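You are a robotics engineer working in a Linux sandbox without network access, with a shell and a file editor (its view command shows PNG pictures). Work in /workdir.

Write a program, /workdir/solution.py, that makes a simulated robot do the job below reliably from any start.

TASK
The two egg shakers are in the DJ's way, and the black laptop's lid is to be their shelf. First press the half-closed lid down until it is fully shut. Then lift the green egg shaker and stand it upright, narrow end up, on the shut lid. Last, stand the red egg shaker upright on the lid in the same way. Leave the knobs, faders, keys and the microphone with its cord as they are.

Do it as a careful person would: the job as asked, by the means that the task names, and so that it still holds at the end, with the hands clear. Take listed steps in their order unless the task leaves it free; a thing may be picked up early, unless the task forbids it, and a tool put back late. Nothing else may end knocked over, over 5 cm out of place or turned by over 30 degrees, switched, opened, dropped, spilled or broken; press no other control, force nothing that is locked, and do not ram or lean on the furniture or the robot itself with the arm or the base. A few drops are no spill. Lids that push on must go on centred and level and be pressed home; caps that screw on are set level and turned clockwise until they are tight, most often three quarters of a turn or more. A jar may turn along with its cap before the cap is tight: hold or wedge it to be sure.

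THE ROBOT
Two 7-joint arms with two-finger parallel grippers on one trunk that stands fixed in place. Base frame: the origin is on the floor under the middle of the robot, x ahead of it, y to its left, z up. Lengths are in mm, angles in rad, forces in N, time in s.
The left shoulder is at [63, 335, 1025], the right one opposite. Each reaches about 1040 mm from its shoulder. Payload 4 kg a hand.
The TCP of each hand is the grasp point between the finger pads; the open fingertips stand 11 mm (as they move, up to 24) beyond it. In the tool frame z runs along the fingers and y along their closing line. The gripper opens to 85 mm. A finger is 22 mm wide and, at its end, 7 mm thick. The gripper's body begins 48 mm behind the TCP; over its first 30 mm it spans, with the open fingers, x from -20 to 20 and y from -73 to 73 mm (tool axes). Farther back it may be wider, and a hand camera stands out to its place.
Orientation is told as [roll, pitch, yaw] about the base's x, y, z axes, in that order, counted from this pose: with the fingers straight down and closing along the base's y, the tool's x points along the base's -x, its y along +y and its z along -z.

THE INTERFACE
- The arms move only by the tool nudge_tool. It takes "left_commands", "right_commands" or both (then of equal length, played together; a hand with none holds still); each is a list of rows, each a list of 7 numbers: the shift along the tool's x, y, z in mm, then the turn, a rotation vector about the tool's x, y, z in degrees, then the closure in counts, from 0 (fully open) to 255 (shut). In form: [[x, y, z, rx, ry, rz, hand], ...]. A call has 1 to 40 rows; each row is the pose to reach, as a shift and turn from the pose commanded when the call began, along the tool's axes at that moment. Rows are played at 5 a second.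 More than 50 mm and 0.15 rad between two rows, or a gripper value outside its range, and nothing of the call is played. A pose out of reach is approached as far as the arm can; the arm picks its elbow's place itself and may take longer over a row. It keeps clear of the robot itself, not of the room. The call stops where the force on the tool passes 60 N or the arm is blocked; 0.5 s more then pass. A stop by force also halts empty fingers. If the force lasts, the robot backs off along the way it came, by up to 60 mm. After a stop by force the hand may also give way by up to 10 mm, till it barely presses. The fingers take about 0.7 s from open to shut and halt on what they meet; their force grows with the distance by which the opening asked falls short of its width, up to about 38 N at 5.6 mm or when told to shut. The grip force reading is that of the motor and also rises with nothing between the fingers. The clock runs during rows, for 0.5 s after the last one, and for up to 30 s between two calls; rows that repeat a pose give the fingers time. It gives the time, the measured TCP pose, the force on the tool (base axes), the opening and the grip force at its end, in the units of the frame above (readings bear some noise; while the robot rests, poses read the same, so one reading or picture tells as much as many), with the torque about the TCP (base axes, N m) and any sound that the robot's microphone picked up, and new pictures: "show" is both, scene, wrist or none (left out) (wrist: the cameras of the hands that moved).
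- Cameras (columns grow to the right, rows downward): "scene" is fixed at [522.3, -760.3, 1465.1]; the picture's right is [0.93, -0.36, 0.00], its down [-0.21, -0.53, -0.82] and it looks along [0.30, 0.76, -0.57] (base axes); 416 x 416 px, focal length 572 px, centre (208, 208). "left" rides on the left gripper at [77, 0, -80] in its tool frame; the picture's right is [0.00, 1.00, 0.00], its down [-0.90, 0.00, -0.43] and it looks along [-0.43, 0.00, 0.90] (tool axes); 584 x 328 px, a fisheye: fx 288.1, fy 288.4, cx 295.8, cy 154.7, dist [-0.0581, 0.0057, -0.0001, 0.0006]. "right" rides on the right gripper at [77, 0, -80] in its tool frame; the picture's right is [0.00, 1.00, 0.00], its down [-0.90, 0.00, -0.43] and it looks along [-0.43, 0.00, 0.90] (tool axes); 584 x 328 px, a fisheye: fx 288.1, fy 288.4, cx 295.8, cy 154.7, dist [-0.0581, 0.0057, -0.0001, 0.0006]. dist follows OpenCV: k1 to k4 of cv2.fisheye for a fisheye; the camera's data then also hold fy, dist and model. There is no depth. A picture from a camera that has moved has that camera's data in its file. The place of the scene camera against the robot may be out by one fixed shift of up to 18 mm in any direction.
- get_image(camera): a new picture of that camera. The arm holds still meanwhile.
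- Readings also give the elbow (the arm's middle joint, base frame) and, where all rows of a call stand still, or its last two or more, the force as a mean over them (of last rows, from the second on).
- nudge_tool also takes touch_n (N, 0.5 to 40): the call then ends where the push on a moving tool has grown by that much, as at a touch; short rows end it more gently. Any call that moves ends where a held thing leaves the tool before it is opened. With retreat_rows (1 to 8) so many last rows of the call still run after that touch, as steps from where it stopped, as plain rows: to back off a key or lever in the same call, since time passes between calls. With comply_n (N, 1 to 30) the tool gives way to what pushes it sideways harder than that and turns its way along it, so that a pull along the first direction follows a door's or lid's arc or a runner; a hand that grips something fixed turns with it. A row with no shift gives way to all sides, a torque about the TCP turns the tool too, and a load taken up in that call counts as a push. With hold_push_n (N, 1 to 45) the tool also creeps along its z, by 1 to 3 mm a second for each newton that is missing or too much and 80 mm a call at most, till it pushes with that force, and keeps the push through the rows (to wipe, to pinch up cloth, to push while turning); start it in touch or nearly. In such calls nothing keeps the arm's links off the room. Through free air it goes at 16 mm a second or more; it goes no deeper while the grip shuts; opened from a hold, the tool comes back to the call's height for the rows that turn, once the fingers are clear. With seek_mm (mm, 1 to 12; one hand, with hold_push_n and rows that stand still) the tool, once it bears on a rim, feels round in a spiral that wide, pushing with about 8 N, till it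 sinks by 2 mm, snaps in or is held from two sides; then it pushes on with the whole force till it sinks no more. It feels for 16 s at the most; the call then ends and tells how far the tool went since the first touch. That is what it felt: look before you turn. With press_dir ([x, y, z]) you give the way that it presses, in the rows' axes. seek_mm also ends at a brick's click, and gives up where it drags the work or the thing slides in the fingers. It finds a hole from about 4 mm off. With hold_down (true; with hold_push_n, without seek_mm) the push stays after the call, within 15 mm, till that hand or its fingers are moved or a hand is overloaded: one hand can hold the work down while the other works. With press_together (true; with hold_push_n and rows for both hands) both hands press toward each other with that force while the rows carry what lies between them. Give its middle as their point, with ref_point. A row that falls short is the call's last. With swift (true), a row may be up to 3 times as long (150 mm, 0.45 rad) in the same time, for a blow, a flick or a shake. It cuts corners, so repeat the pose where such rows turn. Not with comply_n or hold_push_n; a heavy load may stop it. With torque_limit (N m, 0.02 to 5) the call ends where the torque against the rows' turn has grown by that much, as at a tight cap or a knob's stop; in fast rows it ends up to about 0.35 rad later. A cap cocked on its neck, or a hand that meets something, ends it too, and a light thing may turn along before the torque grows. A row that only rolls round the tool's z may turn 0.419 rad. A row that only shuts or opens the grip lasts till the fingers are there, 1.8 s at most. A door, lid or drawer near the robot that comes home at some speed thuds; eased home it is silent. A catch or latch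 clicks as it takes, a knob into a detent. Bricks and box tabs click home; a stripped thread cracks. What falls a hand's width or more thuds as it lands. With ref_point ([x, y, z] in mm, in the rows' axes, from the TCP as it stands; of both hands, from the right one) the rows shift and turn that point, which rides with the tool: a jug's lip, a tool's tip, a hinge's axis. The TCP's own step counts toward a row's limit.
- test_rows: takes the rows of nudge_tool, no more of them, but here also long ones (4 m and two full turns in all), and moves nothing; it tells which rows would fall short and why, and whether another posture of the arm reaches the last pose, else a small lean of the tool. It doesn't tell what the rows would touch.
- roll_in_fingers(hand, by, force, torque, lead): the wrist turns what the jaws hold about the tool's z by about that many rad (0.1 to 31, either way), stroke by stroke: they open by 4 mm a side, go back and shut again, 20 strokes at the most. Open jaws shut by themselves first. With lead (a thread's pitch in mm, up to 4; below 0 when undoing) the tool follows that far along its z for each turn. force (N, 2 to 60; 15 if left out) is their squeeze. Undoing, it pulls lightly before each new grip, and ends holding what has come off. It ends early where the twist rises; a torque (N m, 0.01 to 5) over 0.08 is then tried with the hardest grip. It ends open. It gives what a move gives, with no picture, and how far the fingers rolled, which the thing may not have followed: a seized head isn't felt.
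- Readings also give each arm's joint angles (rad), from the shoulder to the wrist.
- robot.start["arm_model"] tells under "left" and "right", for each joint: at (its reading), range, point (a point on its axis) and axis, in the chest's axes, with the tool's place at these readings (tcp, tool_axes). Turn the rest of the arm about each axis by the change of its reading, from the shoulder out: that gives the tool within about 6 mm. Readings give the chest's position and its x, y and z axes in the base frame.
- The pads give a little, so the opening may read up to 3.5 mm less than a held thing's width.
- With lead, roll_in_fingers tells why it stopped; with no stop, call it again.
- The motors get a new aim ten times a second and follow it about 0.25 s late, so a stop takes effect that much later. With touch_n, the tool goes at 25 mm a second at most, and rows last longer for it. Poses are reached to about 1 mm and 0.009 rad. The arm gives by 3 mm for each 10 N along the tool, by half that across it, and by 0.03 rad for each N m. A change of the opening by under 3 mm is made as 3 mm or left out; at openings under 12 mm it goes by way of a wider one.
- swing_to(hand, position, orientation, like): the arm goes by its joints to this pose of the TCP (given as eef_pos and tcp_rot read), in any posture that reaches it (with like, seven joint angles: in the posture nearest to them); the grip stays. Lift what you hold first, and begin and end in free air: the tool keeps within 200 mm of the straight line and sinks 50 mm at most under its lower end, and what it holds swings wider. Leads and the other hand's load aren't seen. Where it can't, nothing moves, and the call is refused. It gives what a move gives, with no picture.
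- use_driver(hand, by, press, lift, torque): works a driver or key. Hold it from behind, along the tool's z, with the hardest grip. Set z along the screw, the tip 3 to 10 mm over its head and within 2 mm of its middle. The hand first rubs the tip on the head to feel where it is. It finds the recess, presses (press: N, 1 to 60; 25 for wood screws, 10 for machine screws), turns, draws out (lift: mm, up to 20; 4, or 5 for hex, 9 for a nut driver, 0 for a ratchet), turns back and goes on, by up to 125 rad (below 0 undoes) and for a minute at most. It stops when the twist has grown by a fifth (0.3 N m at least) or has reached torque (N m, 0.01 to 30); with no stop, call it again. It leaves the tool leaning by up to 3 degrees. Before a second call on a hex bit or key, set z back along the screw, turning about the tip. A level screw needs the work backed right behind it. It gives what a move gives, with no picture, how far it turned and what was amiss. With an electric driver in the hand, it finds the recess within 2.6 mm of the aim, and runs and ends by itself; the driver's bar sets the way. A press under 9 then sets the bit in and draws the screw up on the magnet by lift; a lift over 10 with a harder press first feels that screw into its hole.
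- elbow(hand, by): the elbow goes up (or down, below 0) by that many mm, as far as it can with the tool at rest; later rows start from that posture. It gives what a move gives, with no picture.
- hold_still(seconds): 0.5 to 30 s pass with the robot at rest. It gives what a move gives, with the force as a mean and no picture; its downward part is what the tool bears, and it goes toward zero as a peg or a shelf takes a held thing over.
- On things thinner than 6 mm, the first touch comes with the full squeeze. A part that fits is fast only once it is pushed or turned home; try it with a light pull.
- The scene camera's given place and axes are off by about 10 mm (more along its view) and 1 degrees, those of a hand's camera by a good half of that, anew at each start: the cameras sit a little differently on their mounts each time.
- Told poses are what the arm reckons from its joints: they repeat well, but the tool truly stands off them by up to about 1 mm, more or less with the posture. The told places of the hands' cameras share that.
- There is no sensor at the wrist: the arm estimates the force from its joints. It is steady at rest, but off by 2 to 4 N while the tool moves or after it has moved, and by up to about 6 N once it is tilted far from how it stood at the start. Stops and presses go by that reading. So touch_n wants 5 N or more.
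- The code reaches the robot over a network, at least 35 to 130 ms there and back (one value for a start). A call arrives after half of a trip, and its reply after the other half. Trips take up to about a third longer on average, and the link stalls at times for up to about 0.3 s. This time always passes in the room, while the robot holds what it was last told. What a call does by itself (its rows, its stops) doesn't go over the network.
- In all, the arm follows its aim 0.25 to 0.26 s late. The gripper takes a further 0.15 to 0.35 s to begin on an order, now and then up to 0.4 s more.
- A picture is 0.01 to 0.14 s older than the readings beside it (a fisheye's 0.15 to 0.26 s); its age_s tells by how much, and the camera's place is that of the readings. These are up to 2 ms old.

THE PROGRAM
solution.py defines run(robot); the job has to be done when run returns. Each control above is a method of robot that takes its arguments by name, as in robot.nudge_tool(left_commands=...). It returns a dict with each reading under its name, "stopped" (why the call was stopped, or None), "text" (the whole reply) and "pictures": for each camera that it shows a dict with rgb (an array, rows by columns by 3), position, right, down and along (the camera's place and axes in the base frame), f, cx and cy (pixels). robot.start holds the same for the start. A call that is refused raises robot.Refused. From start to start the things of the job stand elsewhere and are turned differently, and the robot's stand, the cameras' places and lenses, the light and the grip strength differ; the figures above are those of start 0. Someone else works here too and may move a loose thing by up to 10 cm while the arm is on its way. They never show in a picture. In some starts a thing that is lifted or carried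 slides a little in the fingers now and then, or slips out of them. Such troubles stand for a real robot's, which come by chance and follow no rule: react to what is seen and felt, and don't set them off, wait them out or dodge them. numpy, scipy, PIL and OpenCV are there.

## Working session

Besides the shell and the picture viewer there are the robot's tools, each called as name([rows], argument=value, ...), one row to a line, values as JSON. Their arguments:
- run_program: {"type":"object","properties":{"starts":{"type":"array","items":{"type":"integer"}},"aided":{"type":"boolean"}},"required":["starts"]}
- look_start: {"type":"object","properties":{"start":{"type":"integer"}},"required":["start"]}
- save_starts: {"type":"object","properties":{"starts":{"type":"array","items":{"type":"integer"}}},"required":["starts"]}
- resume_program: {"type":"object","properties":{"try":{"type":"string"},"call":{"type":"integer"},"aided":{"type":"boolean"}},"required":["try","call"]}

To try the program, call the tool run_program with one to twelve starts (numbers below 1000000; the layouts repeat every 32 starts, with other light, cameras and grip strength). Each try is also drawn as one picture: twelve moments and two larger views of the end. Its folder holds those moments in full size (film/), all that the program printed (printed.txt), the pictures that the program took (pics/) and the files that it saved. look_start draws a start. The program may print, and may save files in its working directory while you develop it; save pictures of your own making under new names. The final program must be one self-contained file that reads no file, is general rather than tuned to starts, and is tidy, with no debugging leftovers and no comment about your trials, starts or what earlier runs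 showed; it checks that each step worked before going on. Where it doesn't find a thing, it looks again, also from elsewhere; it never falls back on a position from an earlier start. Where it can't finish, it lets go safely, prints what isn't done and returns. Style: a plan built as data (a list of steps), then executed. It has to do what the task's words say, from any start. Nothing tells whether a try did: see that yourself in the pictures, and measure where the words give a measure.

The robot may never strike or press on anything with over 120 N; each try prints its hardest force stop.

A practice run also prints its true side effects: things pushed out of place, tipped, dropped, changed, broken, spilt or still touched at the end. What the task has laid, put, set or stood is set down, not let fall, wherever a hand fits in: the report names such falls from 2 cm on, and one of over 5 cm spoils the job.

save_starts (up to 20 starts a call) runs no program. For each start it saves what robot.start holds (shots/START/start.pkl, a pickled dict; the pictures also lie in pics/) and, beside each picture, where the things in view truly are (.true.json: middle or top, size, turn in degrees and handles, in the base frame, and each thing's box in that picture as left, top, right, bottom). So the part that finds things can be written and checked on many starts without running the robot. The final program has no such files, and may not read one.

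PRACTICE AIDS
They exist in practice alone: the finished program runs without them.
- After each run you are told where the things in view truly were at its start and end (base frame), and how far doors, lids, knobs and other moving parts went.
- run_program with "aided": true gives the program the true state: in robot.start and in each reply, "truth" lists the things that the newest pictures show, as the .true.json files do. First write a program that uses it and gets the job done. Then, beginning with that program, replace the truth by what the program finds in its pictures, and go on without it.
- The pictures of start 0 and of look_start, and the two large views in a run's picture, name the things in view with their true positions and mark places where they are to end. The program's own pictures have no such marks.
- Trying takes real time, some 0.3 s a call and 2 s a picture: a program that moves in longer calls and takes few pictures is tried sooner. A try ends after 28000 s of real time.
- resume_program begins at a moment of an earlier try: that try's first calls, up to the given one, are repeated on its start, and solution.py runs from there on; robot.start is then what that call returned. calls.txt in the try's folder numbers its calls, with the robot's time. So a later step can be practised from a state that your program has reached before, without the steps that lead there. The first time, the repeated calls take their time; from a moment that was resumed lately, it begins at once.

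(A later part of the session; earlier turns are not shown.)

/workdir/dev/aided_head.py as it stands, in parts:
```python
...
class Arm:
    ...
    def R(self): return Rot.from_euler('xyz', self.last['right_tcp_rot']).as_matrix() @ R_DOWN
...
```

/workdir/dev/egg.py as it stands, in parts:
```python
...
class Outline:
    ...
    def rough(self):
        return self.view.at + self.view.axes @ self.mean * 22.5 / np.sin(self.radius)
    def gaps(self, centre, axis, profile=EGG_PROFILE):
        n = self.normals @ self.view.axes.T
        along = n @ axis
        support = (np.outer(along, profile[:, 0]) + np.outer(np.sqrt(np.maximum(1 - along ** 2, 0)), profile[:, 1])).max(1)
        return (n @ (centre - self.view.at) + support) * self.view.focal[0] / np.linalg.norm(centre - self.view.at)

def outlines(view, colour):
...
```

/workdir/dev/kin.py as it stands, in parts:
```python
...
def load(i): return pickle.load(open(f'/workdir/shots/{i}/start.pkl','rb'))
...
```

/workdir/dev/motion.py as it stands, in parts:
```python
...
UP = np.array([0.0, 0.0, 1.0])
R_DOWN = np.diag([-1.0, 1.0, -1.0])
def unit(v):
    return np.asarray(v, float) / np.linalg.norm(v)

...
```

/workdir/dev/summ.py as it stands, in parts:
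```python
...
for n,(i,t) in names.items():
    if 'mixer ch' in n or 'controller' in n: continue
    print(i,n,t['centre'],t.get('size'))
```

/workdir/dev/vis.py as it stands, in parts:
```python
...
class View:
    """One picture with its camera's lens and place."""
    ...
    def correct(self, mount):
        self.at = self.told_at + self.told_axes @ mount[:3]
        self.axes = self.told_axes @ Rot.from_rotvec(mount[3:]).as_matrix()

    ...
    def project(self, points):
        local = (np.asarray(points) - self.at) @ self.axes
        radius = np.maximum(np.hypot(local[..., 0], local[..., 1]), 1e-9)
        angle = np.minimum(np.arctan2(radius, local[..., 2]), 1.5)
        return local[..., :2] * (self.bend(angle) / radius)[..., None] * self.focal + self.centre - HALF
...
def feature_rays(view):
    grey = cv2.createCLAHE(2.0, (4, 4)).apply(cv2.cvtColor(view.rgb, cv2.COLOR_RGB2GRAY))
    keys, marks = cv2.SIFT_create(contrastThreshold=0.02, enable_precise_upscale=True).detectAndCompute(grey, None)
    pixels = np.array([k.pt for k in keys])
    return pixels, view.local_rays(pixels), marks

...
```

View /workdir/dev/v.png

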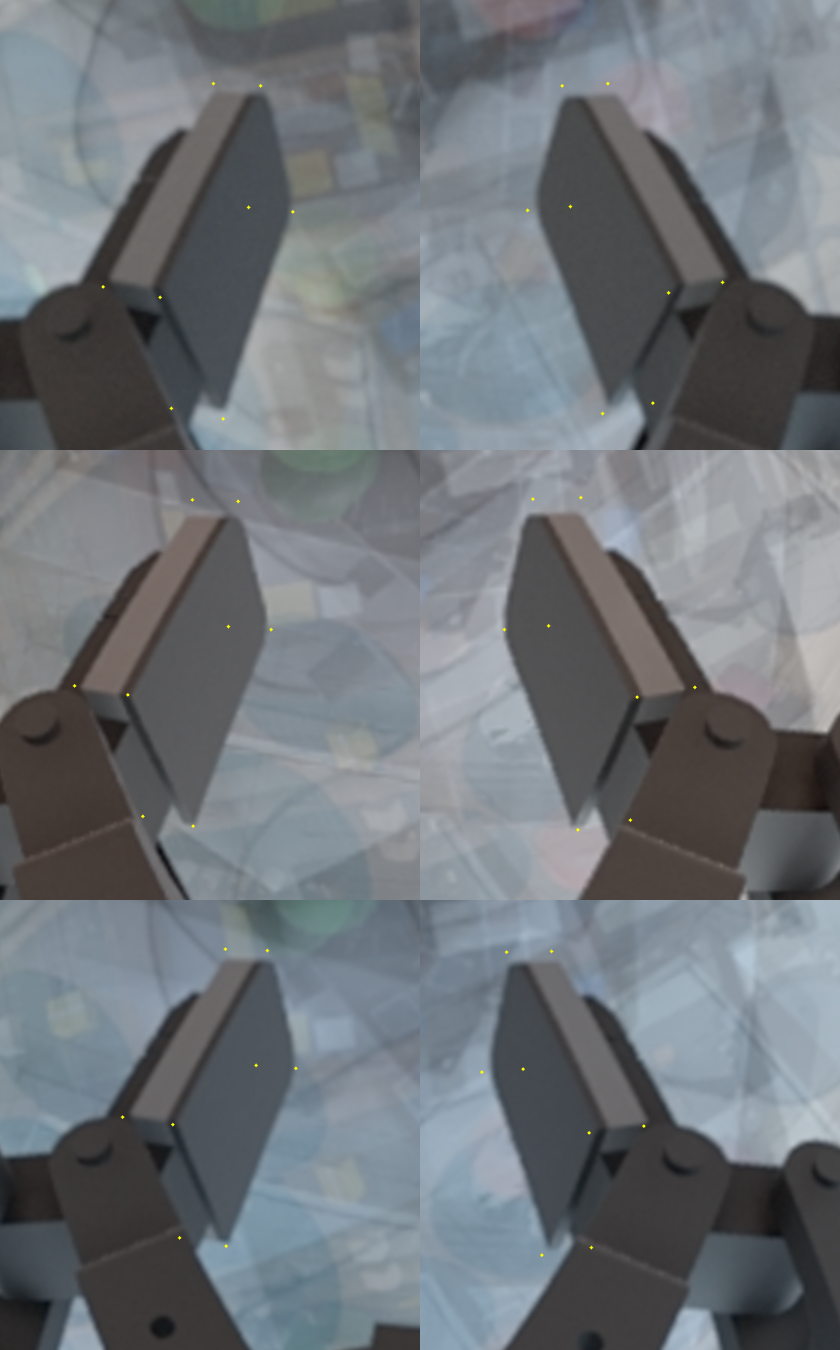

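```bash
cd /workdir; cat > dev/fing.py <<'E'
from egg import *
from scipy.ndimage import map_coordinates
from scipy.optimize import minimize
def sample(image, pixels):
    return map_coordinates(image, [pixels[..., 1], pixels[..., 0]], order=1, mode="nearest")

def pad_edges(PX=11., PY=42.5, PO=49.5, PZ=10.):
    runs = [((PX, PY + 1, PZ), (PX, PO - 1.5, PZ), (0, 0, 2.)), ((PX - 3, PY, PZ), (3 - PX, PY, PZ), (0, -1, 0)),
            ((-PX, PY, PZ - 3), (-PX, PY, -18), (0, -1, 0)), ((PX, PO, PZ - 1.5), (PX, PO, 2), (0, 1, 0))]
    points = np.concatenate([np.linspace(a, b, 8) for a, b, _ in runs])
    outward = np.repeat([n for _, _, n in runs], 8, axis=0)
    mirror = np.array([1, -1, 1])
    return np.r_[points, points * mirror], np.r_[outward, outward * mirror]

def fit_pads(views, p, R, dims=()):
    view = views[-1]
    grey = np.sqrt(np.mean([v.rgb.mean(-1) ** 2 for v in views], 0))
    points, outward = pad_edges(*dims)
    points, outward = points @ R.T + p, outward @ R.T
    view.correct(np.zeros(6))
    def contrast(shifts, width, image):
        moved = points - (shifts @ view.axes.T)[..., None, :]
        a, b = sample(image, view.project(moved + width * outward)), sample(image, view.project(moved - width * outward))
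        return ((a - b) / (a + b + 10)).mean(-1)
    steps = np.arange(-16, 16.1, 1.0)
    grid = np.stack(np.meshgrid(steps, steps, steps[::2]), -1).reshape(-1, 3)
    shift = grid[np.argmax(contrast(grid, 1.0, cv2.GaussianBlur(grey, (0, 0), 1.0)))]
    fine = cv2.GaussianBlur(grey, (0, 0), 0.6)
    def cost(x):
        view.correct(np.r_[x[:3], 0, 0, x[3] / 50])
        return -contrast(np.zeros(3), 0.4, fine)
    x0 = np.r_[shift, 0]
    best = minimize(cost, x0, method="Nelder-Mead", options={"initial_simplex": np.r_[[x0], x0 + 0.7 * np.eye(4)], "xatol": 0.02})
    mount = np.r_[best.x[:3], 0, 0, best.x[3] / 50]
    view.correct(mount)
    return mount, -best.fun, points, view.project(points)

def calibrate2(views, p, R, dims=()):
    mount, score, points, seen = fit_pads(views, p, R, dims)
    features = [feature_rays(v) for v in views]
    pairs = []
    for i in range(len(views)):
        for j in range(i):
            (pi, ri, mi), (pj, rj, mj) = features[i], features[j]
            good = np.array([(m.queryIdx, m.trainIdx) for m, n in cv2.BFMatcher().knnMatch(mi, mj, k=2) if m.distance < 0.75 * n.distance], int).reshape(-1, 2)
            good = good[np.linalg.norm(pi[good[:, 0]] - pj[good[:, 1]], axis=1) > 4]
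            pairs.append((views[i], views[j], ri[good[:, 0]], rj[good[:, 1]]))
    spread = np.array([5, 5, 5, .01, .01, .01])
    def errors(mount):
        for v in views: v.correct(mount)
        out = [mount / spread, 2 * (views[-1].project(points) - seen).ravel()]
        for a, b, ra, rb in pairs:
            ra, rb, base = ra @ a.axes.T, rb @ b.axes.T, unit(b.at - a.at)
            na, nb = np.cross(base, ra), np.cross(base, rb)
            out.append(a.focal[0] * np.sum(na * rb, 1) / np.sqrt(np.sum(na * na + nb * nb, 1)))
        return np.concatenate(out)
    for scale in (3.0, 0.7):
        mount = least_squares(errors, mount, loss="cauchy", f_scale=scale, x_scale=spread).x
    return mount
E
cat > dev/t7.py <<'E'
import sys,pickle,time,json; sys.path.insert(0,'/workdir/dev')
from fing import *
np.set_printoptions(precision=1,suppress=True,linewidth=200)
P,MM=pickle.load(open('/workdir/dev/mounts.pkl','rb'))
dims=eval(sys.argv[1])
def get(r):
    v=View(r['pictures']['right']); out={}
    E=sorted([t for t in r['truth'] if t['name']=='egg shaker'],key=lambda t:-t['centre'][1])
    for col in('green','red'):
        for o in outlines(v,col):
            for e in E:
                if np.linalg.norm(o.rough()-e['centre'])<50 and o.solid>.95 and 5+o.size<o.px[1]<322-o.size: out[col]=(o,np.array(e['centre']))
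    return out
pose=lambda r:(np.array(r['right_eef_pos']),Rot.from_euler('xyz',r['right_tcp_rot']).as_matrix()@R_DOWN)
A={'pad':[],'both':[]}
for s in (1,2,3,5,10,14,18,29):
    d=f'004_start{s}'; L=pickle.load(open(f'/workdir/runs/{d}/log.pkl','rb'))
    rs=[r for t,r in L if t.startswith(('cal0','cal1','look1','look2')) and 'right' in r['pictures']]
    V=[View(r['pictures']['right']) for r in rs]
    t=time.time(); m,sc,_,_=fit_pads(V,*pose(rs[-1]),dims); m2=calibrate2(V,*pose(rs[-1]),dims)
    print(s,'%.2f %.1fs'%(sc,time.time()-t),m[:3],np.degrees(m[3:]),'both',m2[:3],np.degrees(m2[3:]),'ref',MM[d][:3],np.degrees(MM[d][3:]))
    for name,m in(('pad',m),('both',m2)):
        for t,r in L:
            if t in('pre2',) and 'right' in r['pictures'] and get(r):
                o,c=min(get(r).values(),key=lambda a:-a[0].size); o.view.correct(m)
                f=least_squares(lambda p:o.gaps(p,UP,P),o.rough(),loss='cauchy',f_scale=.7).x
                A[name].append((f-c)@o.view.axes)
for k in A: print(k,np.mean(A[k],0),np.std(A[k],0),np.abs(A[k]).max(0))
E
python3 dev/t7.py "()"
```

```text
1 0.13 1.1s [-0.4  3.2  6.6] [ 0.   0.  -0.3] both [-1.2  2.   6.9] [-0.7  0.4 -0.4] ref [-1.4  2.6  7.2] [-0.7  0.7 -0.2]
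2 0.14 1.1s [0.7 2.3 5.2] [ 0.   0.  -0.3] both [1.  2.5 5.2] [ 0.1 -0.2 -0.2] ref [0.7 1.4 4.7] [ 0.1 -0.2 -0.2]
3 0.13 1.1s [-2.2 -1.  -1.9] [ 0.   0.  -0.2] both [-1.  -1.  -1.9] [ 0.  -0.5 -0.1] ref [-0.7 -1.8 -1.8] [-0.1 -0.6  0.1]
5 0.16 1.0s [ 2.9 -1.5  8.8] [0.  0.  0.1] both [ 2.9 -1.8  8.9] [-0.1 -0.   0.1] ref [ 2.7 -0.8  8.5] [-0.1  0.3  0. ]
10 0.13 1.2s [0.3 7.2 3. ] [0.  0.  0.1] both [-0.6  7.9  2.8] [0.4 0.4 0. ] ref [-2.2  3.3  3.1] [-0.5  1.  -0.1]
14 0.15 1.1s [-0.9  5.   8.9] [0.  0.  0.5] both [-0.4  5.   8.9] [-0.  -0.2  0.6] ref [0.1 3.8 9.6] [-0.1 -0.4  1. ]
18 0.13 1.1s [3.4 8.3 3.6] [ 0.   0.  -0.4] both [3.5 7.7 3.8] [-0.3 -0.  -0.4] ref [3.  8.4 5.4] [-0.1  0.3  0.3]
29 0.14 1.0s [ 2.3  7.1 -5.8] [0.  0.  0.6] both [ 2.7  5.8 -5.5] [-0.6 -0.2  0.6] ref [ 4.1  6.3 -5.1] [-0.5 -0.4  0. ]
pad [-0.3  0.  -0.7] [0.9 1.  1.2] [1.7 1.4 3. ]
both [-0.3  0.2 -0.7] [0.7 0.7 1.2] [1.5 1.4 3.1]
```

```bash
cd /workdir; cat > dev/t8.py <<'E'
import sys,pickle,time,json; sys.path.insert(0,'/workdir/dev')
from fing import *
P,MM=pickle.load(open('/workdir/dev/mounts.pkl','rb'))
d='004_start1'; L=pickle.load(open(f'/workdir/runs/{d}/log.pkl','rb'))
T={}
for t,r in L:
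    for x in r.get('truth',[]): T[x['name']]=x
import glob
for f in glob.glob('/workdir/runs/004_start1/pics/*true*'): print(f)
a=np.array(T['controller left gain knob']['pivot']); b=np.array(T['controller right gain knob']['pivot'])
print(a,b,T['controller master knob']['pivot'])
yaw=np.radians(-44.6); u=np.array([np.cos(yaw),np.sin(yaw),0]); v=np.cross(UP,u)
o=np.array([684.5,-115.7,0])+118*u
for n,x in T.items():
    if not n.startswith(('mixer ch','controller right pad','controller left pad')): print(n[-22:],np.round([(x['centre']-o)@u,(x['centre']-o)@v,x['centre'][2]]).astype(int),end='; ')
ims=[]
for tag,z,vr in(('look3',829,(400,40)),('cal3',836,(100,-180))):
    r=[r for t,r in L if t==tag][0]; V=View(r['pictures']['right'],MM[d])
    K=2; uu,vv=np.meshgrid(np.arange(-340,280,1/K),np.arange(vr[0],vr[1],-1/K))
    px=V.project(o+uu[...,None]*u+vv[...,None]*v+z*UP).astype(np.float32)
    im=cv2.remap(V.rgb,px[...,0],px[...,1],cv2.INTER_CUBIC); im=(255*(im/255)**.6).astype(np.uint8)
    for g in range(-300,280,50):
        for h in range(-150,400,50):
            q=(int((g+340)*K),int((vr[0]-h)*K)); cv2.circle(im,q,2,(255,255,0),-1)
            if g%100==0 and h%100==0: cv2.putText(im,f'{g},{h}',q,0,.4,(255,255,0))
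    ims.append(im)
cv2.imwrite('/workdir/dev/v.png',np.vstack(ims)[:,:,::-1])
E
python3 dev/t8.py
```

```text
[ 776. -136.  836.] [ 831. -189.  836.] [781.0, -186.0, 836.0]
laptop lid [ -1 239 826]; egg shaker [ 24 186 857]; laptop [  0 241 810]; microphone yoke [-408  -56 1234]; broadcast microphone [-414  -95 1203]; microphone boom arm [-453  106 1334]; ntroller left sync key [-104 -117  837]; ontroller left cue key [-131 -117  837]; controller crossfader [   1 -118  843]; ntroller left play key [-158 -117  837]; ller left tempo slider [-70 -89 843]; er right channel fader [ 21 -87 843]; troller right sync key [  78 -117  837]; ntroller right cue key [ 105 -117  837]; troller right play key [ 132 -116  837]; ler left channel fader [-20 -47 843]; oller left filter knob [-38 -25 846]; troller left bass knob [-38   0 846]; controller master knob [  0  18 846]; oller left treble knob [-38  25 846]; ller right filter knob [ 38 -25 846]; controller load key [  0  -6 837]; roller right bass knob [ 38   0 846]; ller right treble knob [ 38  25 846]; troller left gain knob [-39  50 846]; controller browse knob [  0  48 845]; roller right gain knob [ 38  51 846]; laptop space bar [-32 246 821]; drumstick [-126  113  807]; controller cord [-45  69 803]; left jog wheel [-118   -1  844]; mixer main fader [-220  163  873]; ixer echo return fader [-263  164  873]; right jog wheel [118   1 844]; ler right tempo slider [166 -89 843]; 
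```

View /workdir/dev/v.png

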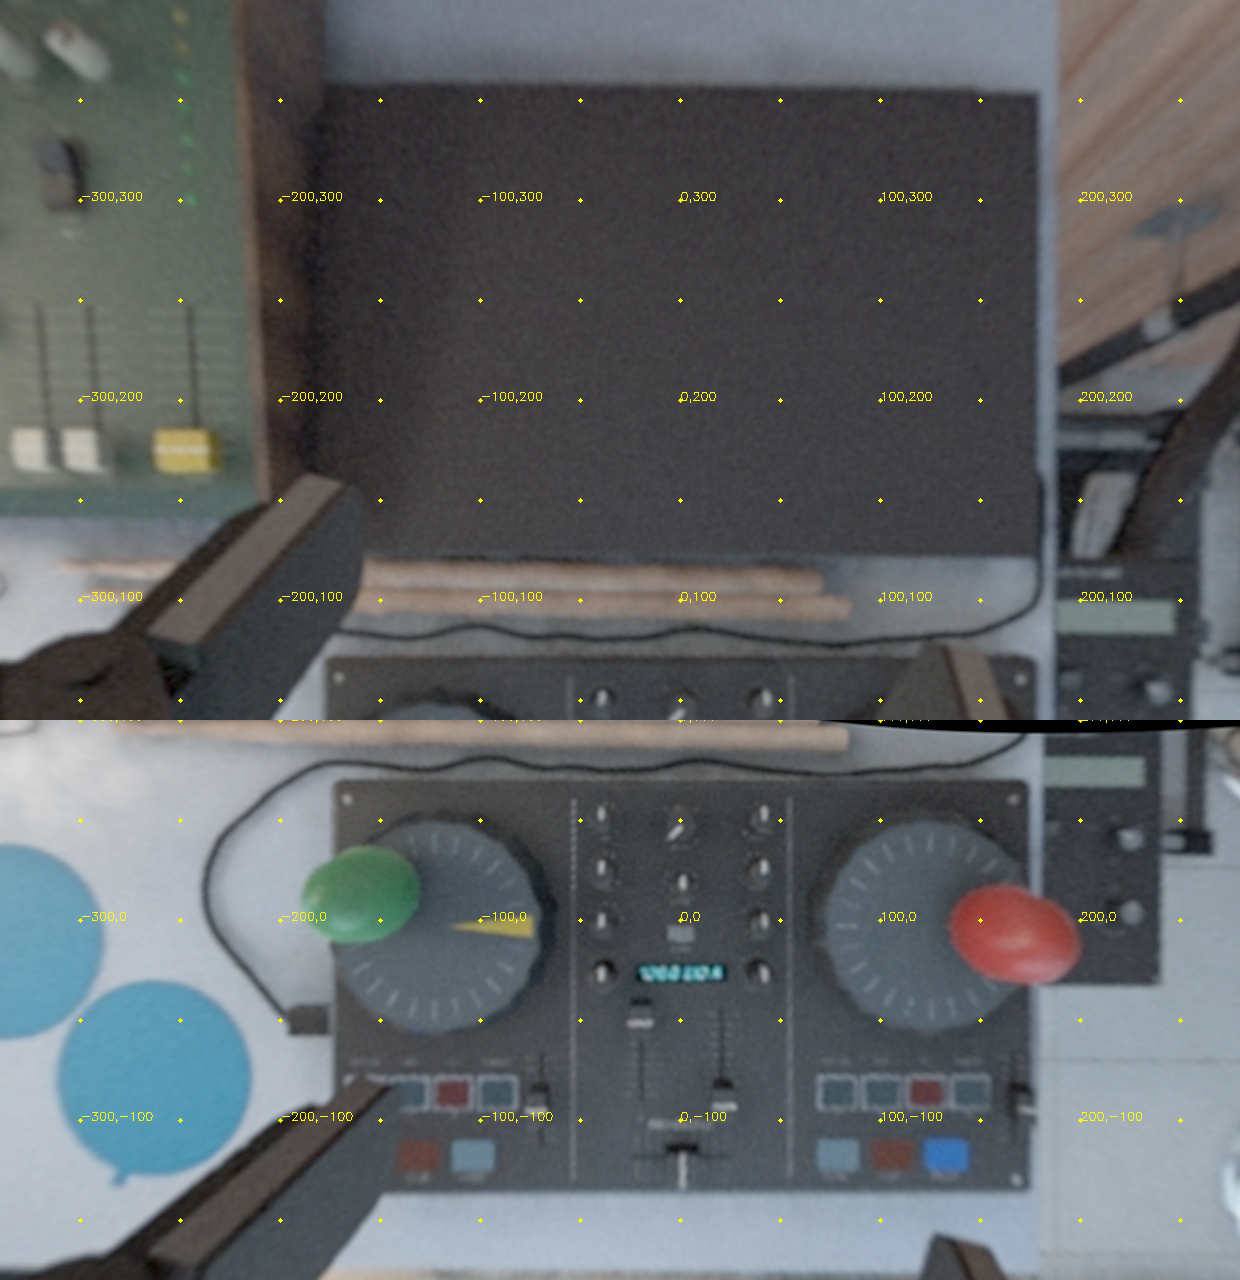

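```bash
cd /workdir; ls; ls dev runs; cat dev/motion.py dev/aided_head.py dev/aided2.py
```

```text
dev
pics
runs
shots
solution.py
start0
dev:
aided.py
aided2.py
aided_head.py
egg.py
fing.py
inhand.py
kin.py
m0.png
m12.png
m24.png
mont.py
motion.py
mounts.pkl
showlog.py
summ.py
t1.py
t2.py
t3.py
t4.py
t5.py
t6.py
t7.py
t8.py
tilt_test.py
v.png
vis.py

runs:
003_start0
004_start1
004_start10
004_start14
004_start18
004_start2
004_start29
004_start3
004_start5
005_start14
import numpy as np
from scipy.spatial.transform import Rotation as Rot
from scipy.optimize import least_squares

UP = np.array([0.0, 0.0, 1.0])
R_DOWN = np.diag([-1.0, 1.0, -1.0])

def unit(v):
    return np.asarray(v, float) / np.linalg.norm(v)

def attitude(heading, tilt):
    c, s, ch, sh = np.cos(tilt), np.sin(tilt), np.cos(heading), np.sin(heading)
    return np.array([[c * ch, sh, s * ch], [c * sh, -ch, s * sh], [s, 0.0, -c]])

class Kin:
    def __init__(self, start):
        m = start['arm_model']['right']
        A = np.array(start['chest axes']).T
        o = np.array(start['chest position'])
        self.at = np.array(m['at']); self.lim = np.array(m['range'])
        self.pt = np.array(m['point']) @ A.T + o
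        self.ax = np.array([unit(a) for a in m['axis']]) @ A.T
        self.tcp = A @ np.array(m['tcp']) + o
        self.R = A @ np.array(m['tool_axes']).T
        self.shoulder = self.pt[1]
    def fk(self, q):
        R = np.eye(3); t = np.zeros(3); pts = []
        Rs = Rot.from_rotvec(self.ax * (np.asarray(q) - self.at)[:, None]).as_matrix()
        for Rj, p in zip(Rs, self.pt):
            pts.append(R @ p + t)
            t = t + R @ (p - Rj @ p); R = R @ Rj
        return R @ self.tcp + t, R @ self.R, np.array(pts)
    def ik(self, p, R, seed, w=None):
        seed = np.array(seed, float)
        w = np.ones(7) if w is None else np.array(w, float)
        def res(q):
            pp, RR, _ = self.fk(q)
            return np.r_[pp - p, 300 * Rot.from_matrix(RR @ R.T).as_rotvec(), 0.5 * w * (q - seed)]
        return least_squares(res, np.clip(seed, self.lim[:, 0] + .06, self.lim[:, 1] - .06), bounds=(self.lim[:, 0] + .05, self.lim[:, 1] - .05)).x
import pickle
np.set_printoptions(precision=2, suppress=True, linewidth=200)
class Arm:
    def __init__(self, robot):
        self.robot = robot; self.kin = Kin(robot.start); self.last = robot.start; self.grip = 0; self.log = []
    @property
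    def p(self): return np.array(self.last['right_eef_pos'])
    @property
    def R(self): return Rot.from_euler('xyz', self.last['right_tcp_rot']).as_matrix() @ R_DOWN
    @property
    def q(self): return np.array(self.last['right_joint angles'])
    def note(self, tag):
        r = self.last
        if r['stopped'] and tag not in ('down','press'): print(tag, 't', r['time_s'], 'p', self.p, 'F', r['right_contact_force'], 'gap', r['right_finger_gap'], r['right_grasp_force'], 'q', self.q, 'el', r['right_elbow'], r['stopped'], [l for l in r['text'].split('\n') if not l.startswith(('left_','right_','chest','time_s'))])
        self.log.append((tag, r))
    def go(self, tag, poses, grip=None, step=30., turn=0.1, hold=0, **kw):
        if grip is not None: self.grip = grip
        p0, R0 = self.p, self.R
        rows = []; a, A = p0, R0
        for b, B in poses:
            rv = Rot.from_matrix(A.T @ B).as_rotvec()
            n = max(1, int(np.ceil(max(np.linalg.norm(b - a) / step, np.linalg.norm(rv) / turn))))
            for f in np.arange(1, n + 1) / n:
                Rf = A @ Rot.from_rotvec(rv * f).as_matrix()
                rows.append([*(R0.T @ (a + (b - a) * f - p0)), *np.degrees(Rot.from_matrix(R0.T @ Rf).as_rotvec()), self.grip])
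            a, A = b, B
        rows += [rows[-1]] * hold
        self.last = self.robot.nudge_tool(right_commands=[[float(x) for x in r] for r in rows], **kw)
        self.note(tag)
        return self.last
    def swing(self, p, R, seed):
        q = self.kin.ik(p, R, seed)
        self.last = self.robot.swing_to(hand='right', position=[float(x) for x in p], orientation=[float(x) for x in Rot.from_matrix(R @ R_DOWN).as_euler('xyz')], like=[float(x) for x in q])
        self.note('swing')

def run(robot):
    arm = Arm(robot); S = arm.kin.shoulder
    try: body(robot, arm, S)
    finally: pickle.dump(arm.log, open('log.pkl', 'wb'))
def body(robot, arm, S):
    T = robot.start['truth']
    get = lambda n: [t for t in T if t['name'] == n]
    eggs = sorted({tuple(t['centre']) for t in get('egg shaker')}, key=lambda c: -c[1])
    eggs = [np.array(e) for e in eggs]
    def now(e):
        c = [np.array(t['centre']) for t in arm.last['truth'] if t['name'] == 'egg shaker']
        c = [x for x in c if np.linalg.norm(x - e) < 120]
        return min(c, key=lambda x: np.linalg.norm(x - e)) if c else e
    lid = get('laptop lid')[0]; lap = get('laptop')[0]
    azi = lambda p: np.arctan2(p[1] - S[1], p[0] - S[0])
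    pol = lambda az, r, z: np.array([S[0] + r * np.cos(az), S[1] + r * np.sin(az), z])
    roll = lambda R, a: R @ Rot.from_rotvec([0, 0, a]).as_matrix()
    az = azi(eggs[1])
    arm.go('stage', [(pol(az - .15, 420, 1100), arm.R)])
    arm.swing(pol(az - .1, 560, 1085), attitude(az, .4), [az - .5, .5, -.6, 1.4, .3, 1.0, 0])
    mid = (eggs[0] + eggs[1]) / 2; am = azi(mid)
    for i, (t, r, d) in enumerate([(.75, 0, 220), (.3, 1.1, 180), (.3, -1.1, 180), (.05, 0, 170)]):
        R = attitude(am, t)
        arm.go('cal%d' % i, [(mid - d * R[:, 2], roll(R, r))], show='wrist', hold=1, turn=.14, step=40)
    c = np.array(lap['centre']); yaw = np.radians(lap['yaw'])
    u = np.array([np.cos(yaw), np.sin(yaw), 0]); v = np.cross(UP, u)
    a2 = azi(c); dist = np.hypot(*(c - S)[:2])
    arm.go('look1', [(pol(a2 - .1, dist - 230, 1100), attitude(a2 + .2, .8))], show='both', hold=1)
    arm.go('look2', [(pol(a2 - .05, dist - 120, 1090), attitude(a2 + .2, .7))], show='wrist', hold=1)
    def tilt_for(p, lo):
        for t in np.radians(np.arange(lo, 66, 1.)):
            if np.linalg.norm(p - 310 * attitude(azi(p), t)[:, 2] - S) < 705: break
        return t
    piv = np.array(lid['pivot']) - 20 * u
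    tip = lambda a, r=190: piv + r * (-v * np.cos(a) + UP * np.sin(a)) + 5 * UP
    t = max(tilt_for(tip(a) - 0, 15) for a in (0, .55, .7)); R = attitude(azi(tip(0)), t)
    off = -24 * R[:, 2] + 8 * UP
    arm.go('abovelid', [(tip(.52) + off + 40 * UP, R)], grip=255, show='wrist')
    arm.go('arc', [(tip(a) + off, R) for a in np.arange(.55, .05, -.05)], step=12)
    arm.go('press', [(arm.p - 35 * UP, R)], step=2, touch_n=10)
    arm.go('up', [(arm.p + 60 * UP, R)])
    arm.go('look3', [(pol(a2 - .05, dist - 150, 1090), attitude(a2 + .2, .7))], grip=0, show='both', hold=1)
    for k, uu in enumerate((-80, 25)):
        e = now(eggs[k])
        goal = c + uu * u - 55 * v; goal[2] = 829 + 28
        t = tilt_for(goal + 40 * UP, 20)
        R = attitude(azi(e), t); off = -5 * UP - 11 * R[:, 2] + 2 * R[:, 0]
        arm.go('pre', [(e + off - 90 * R[:, 2] + 30 * UP, R)], show='wrist', hold=1, grip=0)
        e = now(e)
        arm.go('pre2', [(e + off - 45 * R[:, 2] + 10 * UP, R)], show='wrist', hold=1)
        e = now(e)
        arm.go('pre3', [(e + off - 45 * R[:, 2] + 10 * UP, R)])
        e = now(e); g = e + off
        arm.go('at', [(g, R)], step=12, show='wrist', hold=1)
        arm.go('close', [(arm.p, R)], grip=255, show='wrist', hold=2)
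        arm.go('lift', [(g + 30 * UP, R)], step=15, show='wrist')
        R2 = attitude(azi(goal), t); goal = goal + -5 * UP - 11 * R2[:, 2] + 2 * R2[:, 0]
        a, b = arm.p, np.r_[goal[:2], g[2] + 30]
        for f in (.25, .5, .75, 1):
            arm.go('carry', [(a + (b - a) * f, attitude(azi(a + (b - a) * f), t))], step=20)
        arm.go('lower', [(goal + 10 * UP, R2)], step=20, show='wrist', hold=1)
        arm.go('down', [(goal - 10 * UP, R2)], step=1.5, touch_n=5)
        arm.go('open', [(arm.p, R2)], grip=60, show='wrist', hold=2)
        arm.go('back', [(arm.p - 60 * R2[:, 2] + 30 * UP, R2), (arm.p - 110 * R2[:, 2] + 60 * UP, R2)], step=15, show='wrist')
```

```bash
cd /workdir; cat dev/vis.py dev/egg.py dev/fing.py dev/kin.py dev/showlog.py
```

```text
import cv2, numpy as np
from scipy.spatial.transform import Rotation as Rot
from scipy.optimize import least_squares
from motion import *

class View:
    """One picture with its camera's lens and place."""
    def __init__(self, picture, mount=None):
        self.rgb = np.ascontiguousarray(picture["rgb"])
        self.focal = np.array([picture["f"], picture.get("fy", picture["f"])], float)
        self.centre = np.array([picture["cx"], picture["cy"]], float)
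        self.fisheye = picture.get("model") == "fisheye"
        self.dist = np.array(picture.get("dist", np.zeros(4)), float)
        self.told_at = np.array(picture["position"], float)
        self.told_axes = Rot.from_matrix(np.array([picture[k] for k in ("right", "down", "along")]).T).as_matrix()
        self.correct(np.zeros(6) if mount is None else mount)

    def correct(self, mount):
        self.at = self.told_at + self.told_axes @ mount[:3]
        self.axes = self.told_axes @ Rot.from_rotvec(mount[3:]).as_matrix()

    def bend(self, angle):
        if not self.fisheye:
            return np.tan(np.minimum(angle, 1.5))
        return angle * np.polyval(np.r_[self.dist[3::-1], 1.0], angle * angle)

    def local_rays(self, pixels):
        xy = (np.asarray(pixels, float) + HALF - self.centre) / self.focal
        radius = np.maximum(np.linalg.norm(xy, axis=-1), 1e-9)
        angles = np.linspace(0, 1.45, 1500)
        angle = np.interp(radius, self.bend(angles), angles)
        return np.concatenate([xy * (np.sin(angle) / radius)[..., None], np.cos(angle)[..., None]], -1)

    def rays(self, pixels):
        return self.local_rays(pixels) @ self.axes.T

    def project(self, points):
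        local = (np.asarray(points) - self.at) @ self.axes
        radius = np.maximum(np.hypot(local[..., 0], local[..., 1]), 1e-9)
        angle = np.minimum(np.arctan2(radius, local[..., 2]), 1.5)
        return local[..., :2] * (self.bend(angle) / radius)[..., None] * self.focal + self.centre - HALF
HALF = 0.5

def feature_rays(view):
    grey = cv2.createCLAHE(2.0, (4, 4)).apply(cv2.cvtColor(view.rgb, cv2.COLOR_RGB2GRAY))
    keys, marks = cv2.SIFT_create(contrastThreshold=0.02, enable_precise_upscale=True).detectAndCompute(grey, None)
    pixels = np.array([k.pt for k in keys])
    return pixels, view.local_rays(pixels), marks

def calibrate(views):
    features = [feature_rays(v) for v in views]
    pairs = []
    for i in range(len(views)):
        for j in range(i):
            (pi, ri, mi), (pj, rj, mj) = features[i], features[j]
            good = np.array([(m.queryIdx, m.trainIdx) for m, n in cv2.BFMatcher().knnMatch(mi, mj, k=2) if m.distance < 0.75 * n.distance], int).reshape(-1, 2)
            good = good[np.linalg.norm(pi[good[:, 0]] - pj[good[:, 1]], axis=1) > 4]
            if len(good) >= 8:
                pairs.append((views[i], views[j], ri[good[:, 0]], rj[good[:, 1]]))
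    def errors(mount):
        for v in views: v.correct(mount)
        out = []
        for a, b, ra, rb in pairs:
            ra, rb, base = ra @ a.axes.T, rb @ b.axes.T, unit(b.at - a.at)
            na, nb = np.cross(base, ra), np.cross(base, rb)
            out.append(a.focal[0] * np.sum(na * rb, 1) / np.sqrt(np.sum(na * na + nb * nb, 1)))
        return np.concatenate(out)
    spread = np.array([5, 5, 5, .01, .01, .01])
    mount = np.zeros(6)
    for scale in (6.0, 2.0, 0.7):
        mount = least_squares(lambda m: np.r_[errors(m), m / spread], mount, loss="cauchy", f_scale=scale, x_scale=spread).x
    e = errors(mount)
    return mount, int((abs(e) < 1).sum()), len(e), np.median(abs(e))
from vis import *
EGG_RADIUS = 21.0
EGG_PROFILE = np.array([(-28, 9.), (-24, 14.5), (-16, 19.5), (-6, 21.), (4, 20.), (14, 16.5), (23, 10.), (28, 2.)])

def tint(rgb, colour):
    r, g, b = np.moveaxis(rgb.astype(np.float32), -1, 0)
    if colour == "green":
        return g - np.maximum(r, b) - 0.5 * np.maximum(r - b, 0)
    return r - np.maximum(g, b) - 1.5 * np.maximum(g - b, 0)

class Outline:
    """The planes through the camera that graze one coloured blob."""
    def __init__(self, view, pixels, strength):
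        self.view, self.strength = view, strength
        rays = view.local_rays(pixels)
        self.mean = unit(rays.mean(0))
        e1 = unit(np.cross([0, 1, 0], self.mean)); e2 = np.cross(self.mean, e1)
        turn = np.linspace(0, 2 * np.pi, 48, endpoint=False)
        ways = np.outer(np.cos(turn), e1) + np.outer(np.sin(turn), e2)
        extent = (rays / (rays @ self.mean)[:, None]) @ ways.T
        reach = extent.max(0)
        normals = ways - reach[:, None] * self.mean
        self.normals = normals / np.linalg.norm(normals, axis=1)[:, None]
        self.radius = np.arctan(reach.mean())
        self.size = self.radius * view.focal[0]
    def rough(self):
        return self.view.at + self.view.axes @ self.mean * 22.5 / np.sin(self.radius)
    def gaps(self, centre, axis, profile=EGG_PROFILE):
        n = self.normals @ self.view.axes.T
        along = n @ axis
        support = (np.outer(along, profile[:, 0]) + np.outer(np.sqrt(np.maximum(1 - along ** 2, 0)), profile[:, 1])).max(1)
        return (n @ (centre - self.view.at) + support) * self.view.focal[0] / np.linalg.norm(centre - self.view.at)

def outlines(view, colour):
    rgb = cv2.GaussianBlur(view.rgb, (0, 0), 0.7)
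    chroma = tint(rgb, colour)
    purity = chroma / (rgb.max(-1) + 15.0)
    mask = (purity > (0.14 if colour == "green" else 0.3)) & (chroma > 10)
    mask = cv2.morphologyEx(mask.astype(np.uint8), cv2.MORPH_OPEN, np.ones((3, 3), np.uint8))
    count, labels, stats, _ = cv2.connectedComponentsWithStats(mask)
    found = []
    for k in range(1, count):
        x, y, w, h, area = stats[k]
        if area < 50:
            continue
        box = np.s_[max(y - 8, 0):y + h + 8, max(x - 8, 0):x + w + 8]
        blob = (labels[box] == k).astype(np.uint8)
        near = cv2.dilate(blob, np.ones((7, 7), np.uint8))
        level = np.maximum(cv2.dilate(chroma[box] * near, np.ones((7, 7), np.uint8)), 0.5 * np.median(chroma[box][blob > 0]))
        fine = cv2.resize(chroma[box] * near / level, None, fx=4, fy=4, interpolation=cv2.INTER_CUBIC) > 0.5
        fine = cv2.morphologyEx(fine.astype(np.uint8), cv2.MORPH_OPEN, cv2.getStructuringElement(cv2.MORPH_ELLIPSE, (13, 13)))
        contours = cv2.findContours(fine, cv2.RETR_EXTERNAL, cv2.CHAIN_APPROX_NONE)[0]
        if not contours:
            continue
        contour = max(contours, key=cv2.contourArea)
        pixels = (contour[:, 0] + 0.5) / 4 - 0.5 + [box[1].start, box[0].start]
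        o = Outline(view, pixels, np.median(purity[box][blob > 0]))
        o.solid = cv2.contourArea(contour) / max(cv2.contourArea(cv2.convexHull(contour)), 1)
        o.px = pixels.mean(0)
        found.append(o)
    return found
from egg import *
from scipy.ndimage import map_coordinates
from scipy.optimize import minimize
def sample(image, pixels):
    return map_coordinates(image, [pixels[..., 1], pixels[..., 0]], order=1, mode="nearest")

def pad_edges(PX=11., PY=42.5, PO=49.5, PZ=10.):
    runs = [((PX, PY + 1, PZ), (PX, PO - 1.5, PZ), (0, 0, 2.)), ((PX - 3, PY, PZ), (3 - PX, PY, PZ), (0, -1, 0)),
            ((-PX, PY, PZ - 3), (-PX, PY, -18), (0, -1, 0)), ((PX, PO, PZ - 1.5), (PX, PO, 2), (0, 1, 0))]
    points = np.concatenate([np.linspace(a, b, 8) for a, b, _ in runs])
    outward = np.repeat([n for _, _, n in runs], 8, axis=0)
    mirror = np.array([1, -1, 1])
    return np.r_[points, points * mirror], np.r_[outward, outward * mirror]

def fit_pads(views, p, R, dims=()):
    view = views[-1]
    grey = np.sqrt(np.mean([v.rgb.mean(-1) ** 2 for v in views], 0))
    points, outward = pad_edges(*dims)
    points, outward = points @ R.T + p, outward @ R.T
    view.correct(np.zeros(6))
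    def contrast(shifts, width, image):
        moved = points - (shifts @ view.axes.T)[..., None, :]
        a, b = sample(image, view.project(moved + width * outward)), sample(image, view.project(moved - width * outward))
        return ((a - b) / (a + b + 10)).mean(-1)
    steps = np.arange(-16, 16.1, 1.0)
    grid = np.stack(np.meshgrid(steps, steps, steps[::2]), -1).reshape(-1, 3)
    shift = grid[np.argmax(contrast(grid, 1.0, cv2.GaussianBlur(grey, (0, 0), 1.0)))]
    fine = cv2.GaussianBlur(grey, (0, 0), 0.6)
    def cost(x):
        view.correct(np.r_[x[:3], 0, 0, x[3] / 50])
        return -contrast(np.zeros(3), 0.4, fine)
    x0 = np.r_[shift, 0]
    best = minimize(cost, x0, method="Nelder-Mead", options={"initial_simplex": np.r_[[x0], x0 + 0.7 * np.eye(4)], "xatol": 0.02})
    mount = np.r_[best.x[:3], 0, 0, best.x[3] / 50]
    view.correct(mount)
    return mount, -best.fun, points, view.project(points)

def calibrate2(views, p, R, dims=()):
    mount, score, points, seen = fit_pads(views, p, R, dims)
    features = [feature_rays(v) for v in views]
    pairs = []
    for i in range(len(views)):
        for j in range(i):
            (pi, ri, mi), (pj, rj, mj) = features[i], features[j]
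            good = np.array([(m.queryIdx, m.trainIdx) for m, n in cv2.BFMatcher().knnMatch(mi, mj, k=2) if m.distance < 0.75 * n.distance], int).reshape(-1, 2)
            good = good[np.linalg.norm(pi[good[:, 0]] - pj[good[:, 1]], axis=1) > 4]
            pairs.append((views[i], views[j], ri[good[:, 0]], rj[good[:, 1]]))
    spread = np.array([5, 5, 5, .01, .01, .01])
    def errors(mount):
        for v in views: v.correct(mount)
        out = [mount / spread, 2 * (views[-1].project(points) - seen).ravel()]
        for a, b, ra, rb in pairs:
            ra, rb, base = ra @ a.axes.T, rb @ b.axes.T, unit(b.at - a.at)
            na, nb = np.cross(base, ra), np.cross(base, rb)
            out.append(a.focal[0] * np.sum(na * rb, 1) / np.sqrt(np.sum(na * na + nb * nb, 1)))
        return np.concatenate(out)
    for scale in (3.0, 0.7):
        mount = least_squares(errors, mount, loss="cauchy", f_scale=scale, x_scale=spread).x
    return mount
import pickle, json, numpy as np
from scipy.spatial.transform import Rotation as Rot
def load(i): return pickle.load(open(f'/workdir/shots/{i}/start.pkl','rb'))
def truth(i):
    th={}
    for c in ['scene','left','right']:
        for t in json.load(open(f'/workdir/shots/{i}/pics/000_{c}.true.json'))['things']:
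            th[(t['name'],tuple(t['centre']))]=t
    return list(th.values())
if __name__=='__main__':
  for i in range(32):
    s=load(i); m=s['arm_model']['right']; P=np.array(m['point'])
    T=truth(i); lap=[t for t in T if t['name']=='laptop'][0]; eggs=[t for t in T if t['name']=='egg shaker']
    sh=P[1]+[0,0,1025]
    print(i,np.round(s['right_elbow']),np.round(np.linalg.norm(P[3]-P[1])),np.round(np.linalg.norm(P[5]-P[3])),np.round(np.linalg.norm(m['tcp']-P[5])),
      'dlap %.0f'%np.hypot(*(np.array(lap['centre'])-sh)[:2]),['%.0f'%np.hypot(*(np.array(e['centre'])-sh)[:2]) for e in eggs], s['pictures']['right']['f'],s['pictures']['right']['rgb'].shape,s['pictures']['right'].get('model'))
import pickle, sys, numpy as np
np.set_printoptions(precision=2,suppress=True,linewidth=200)
L=pickle.load(open(sys.argv[1]+'/log.pkl','rb'))
a,b=int(sys.argv[2]),int(sys.argv[3]); mode=sys.argv[4]
for i,(tag,r) in list(enumerate(L))[a:b]:
    if mode=='q': print(i,tag,np.round(r['right_eef_pos']),np.array(r['right_joint angles']),np.round(r['right_elbow']),(r['stopped'] or '')[30:60])
    else: print(i,tag,r['time_s'],r['right_eef_pos'],r['right_finger_gap'],r['right_grasp_force'],[(t['centre'],t['tilt']) for t in r.get('truth',[]) if t['name']=='egg shaker'])
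```

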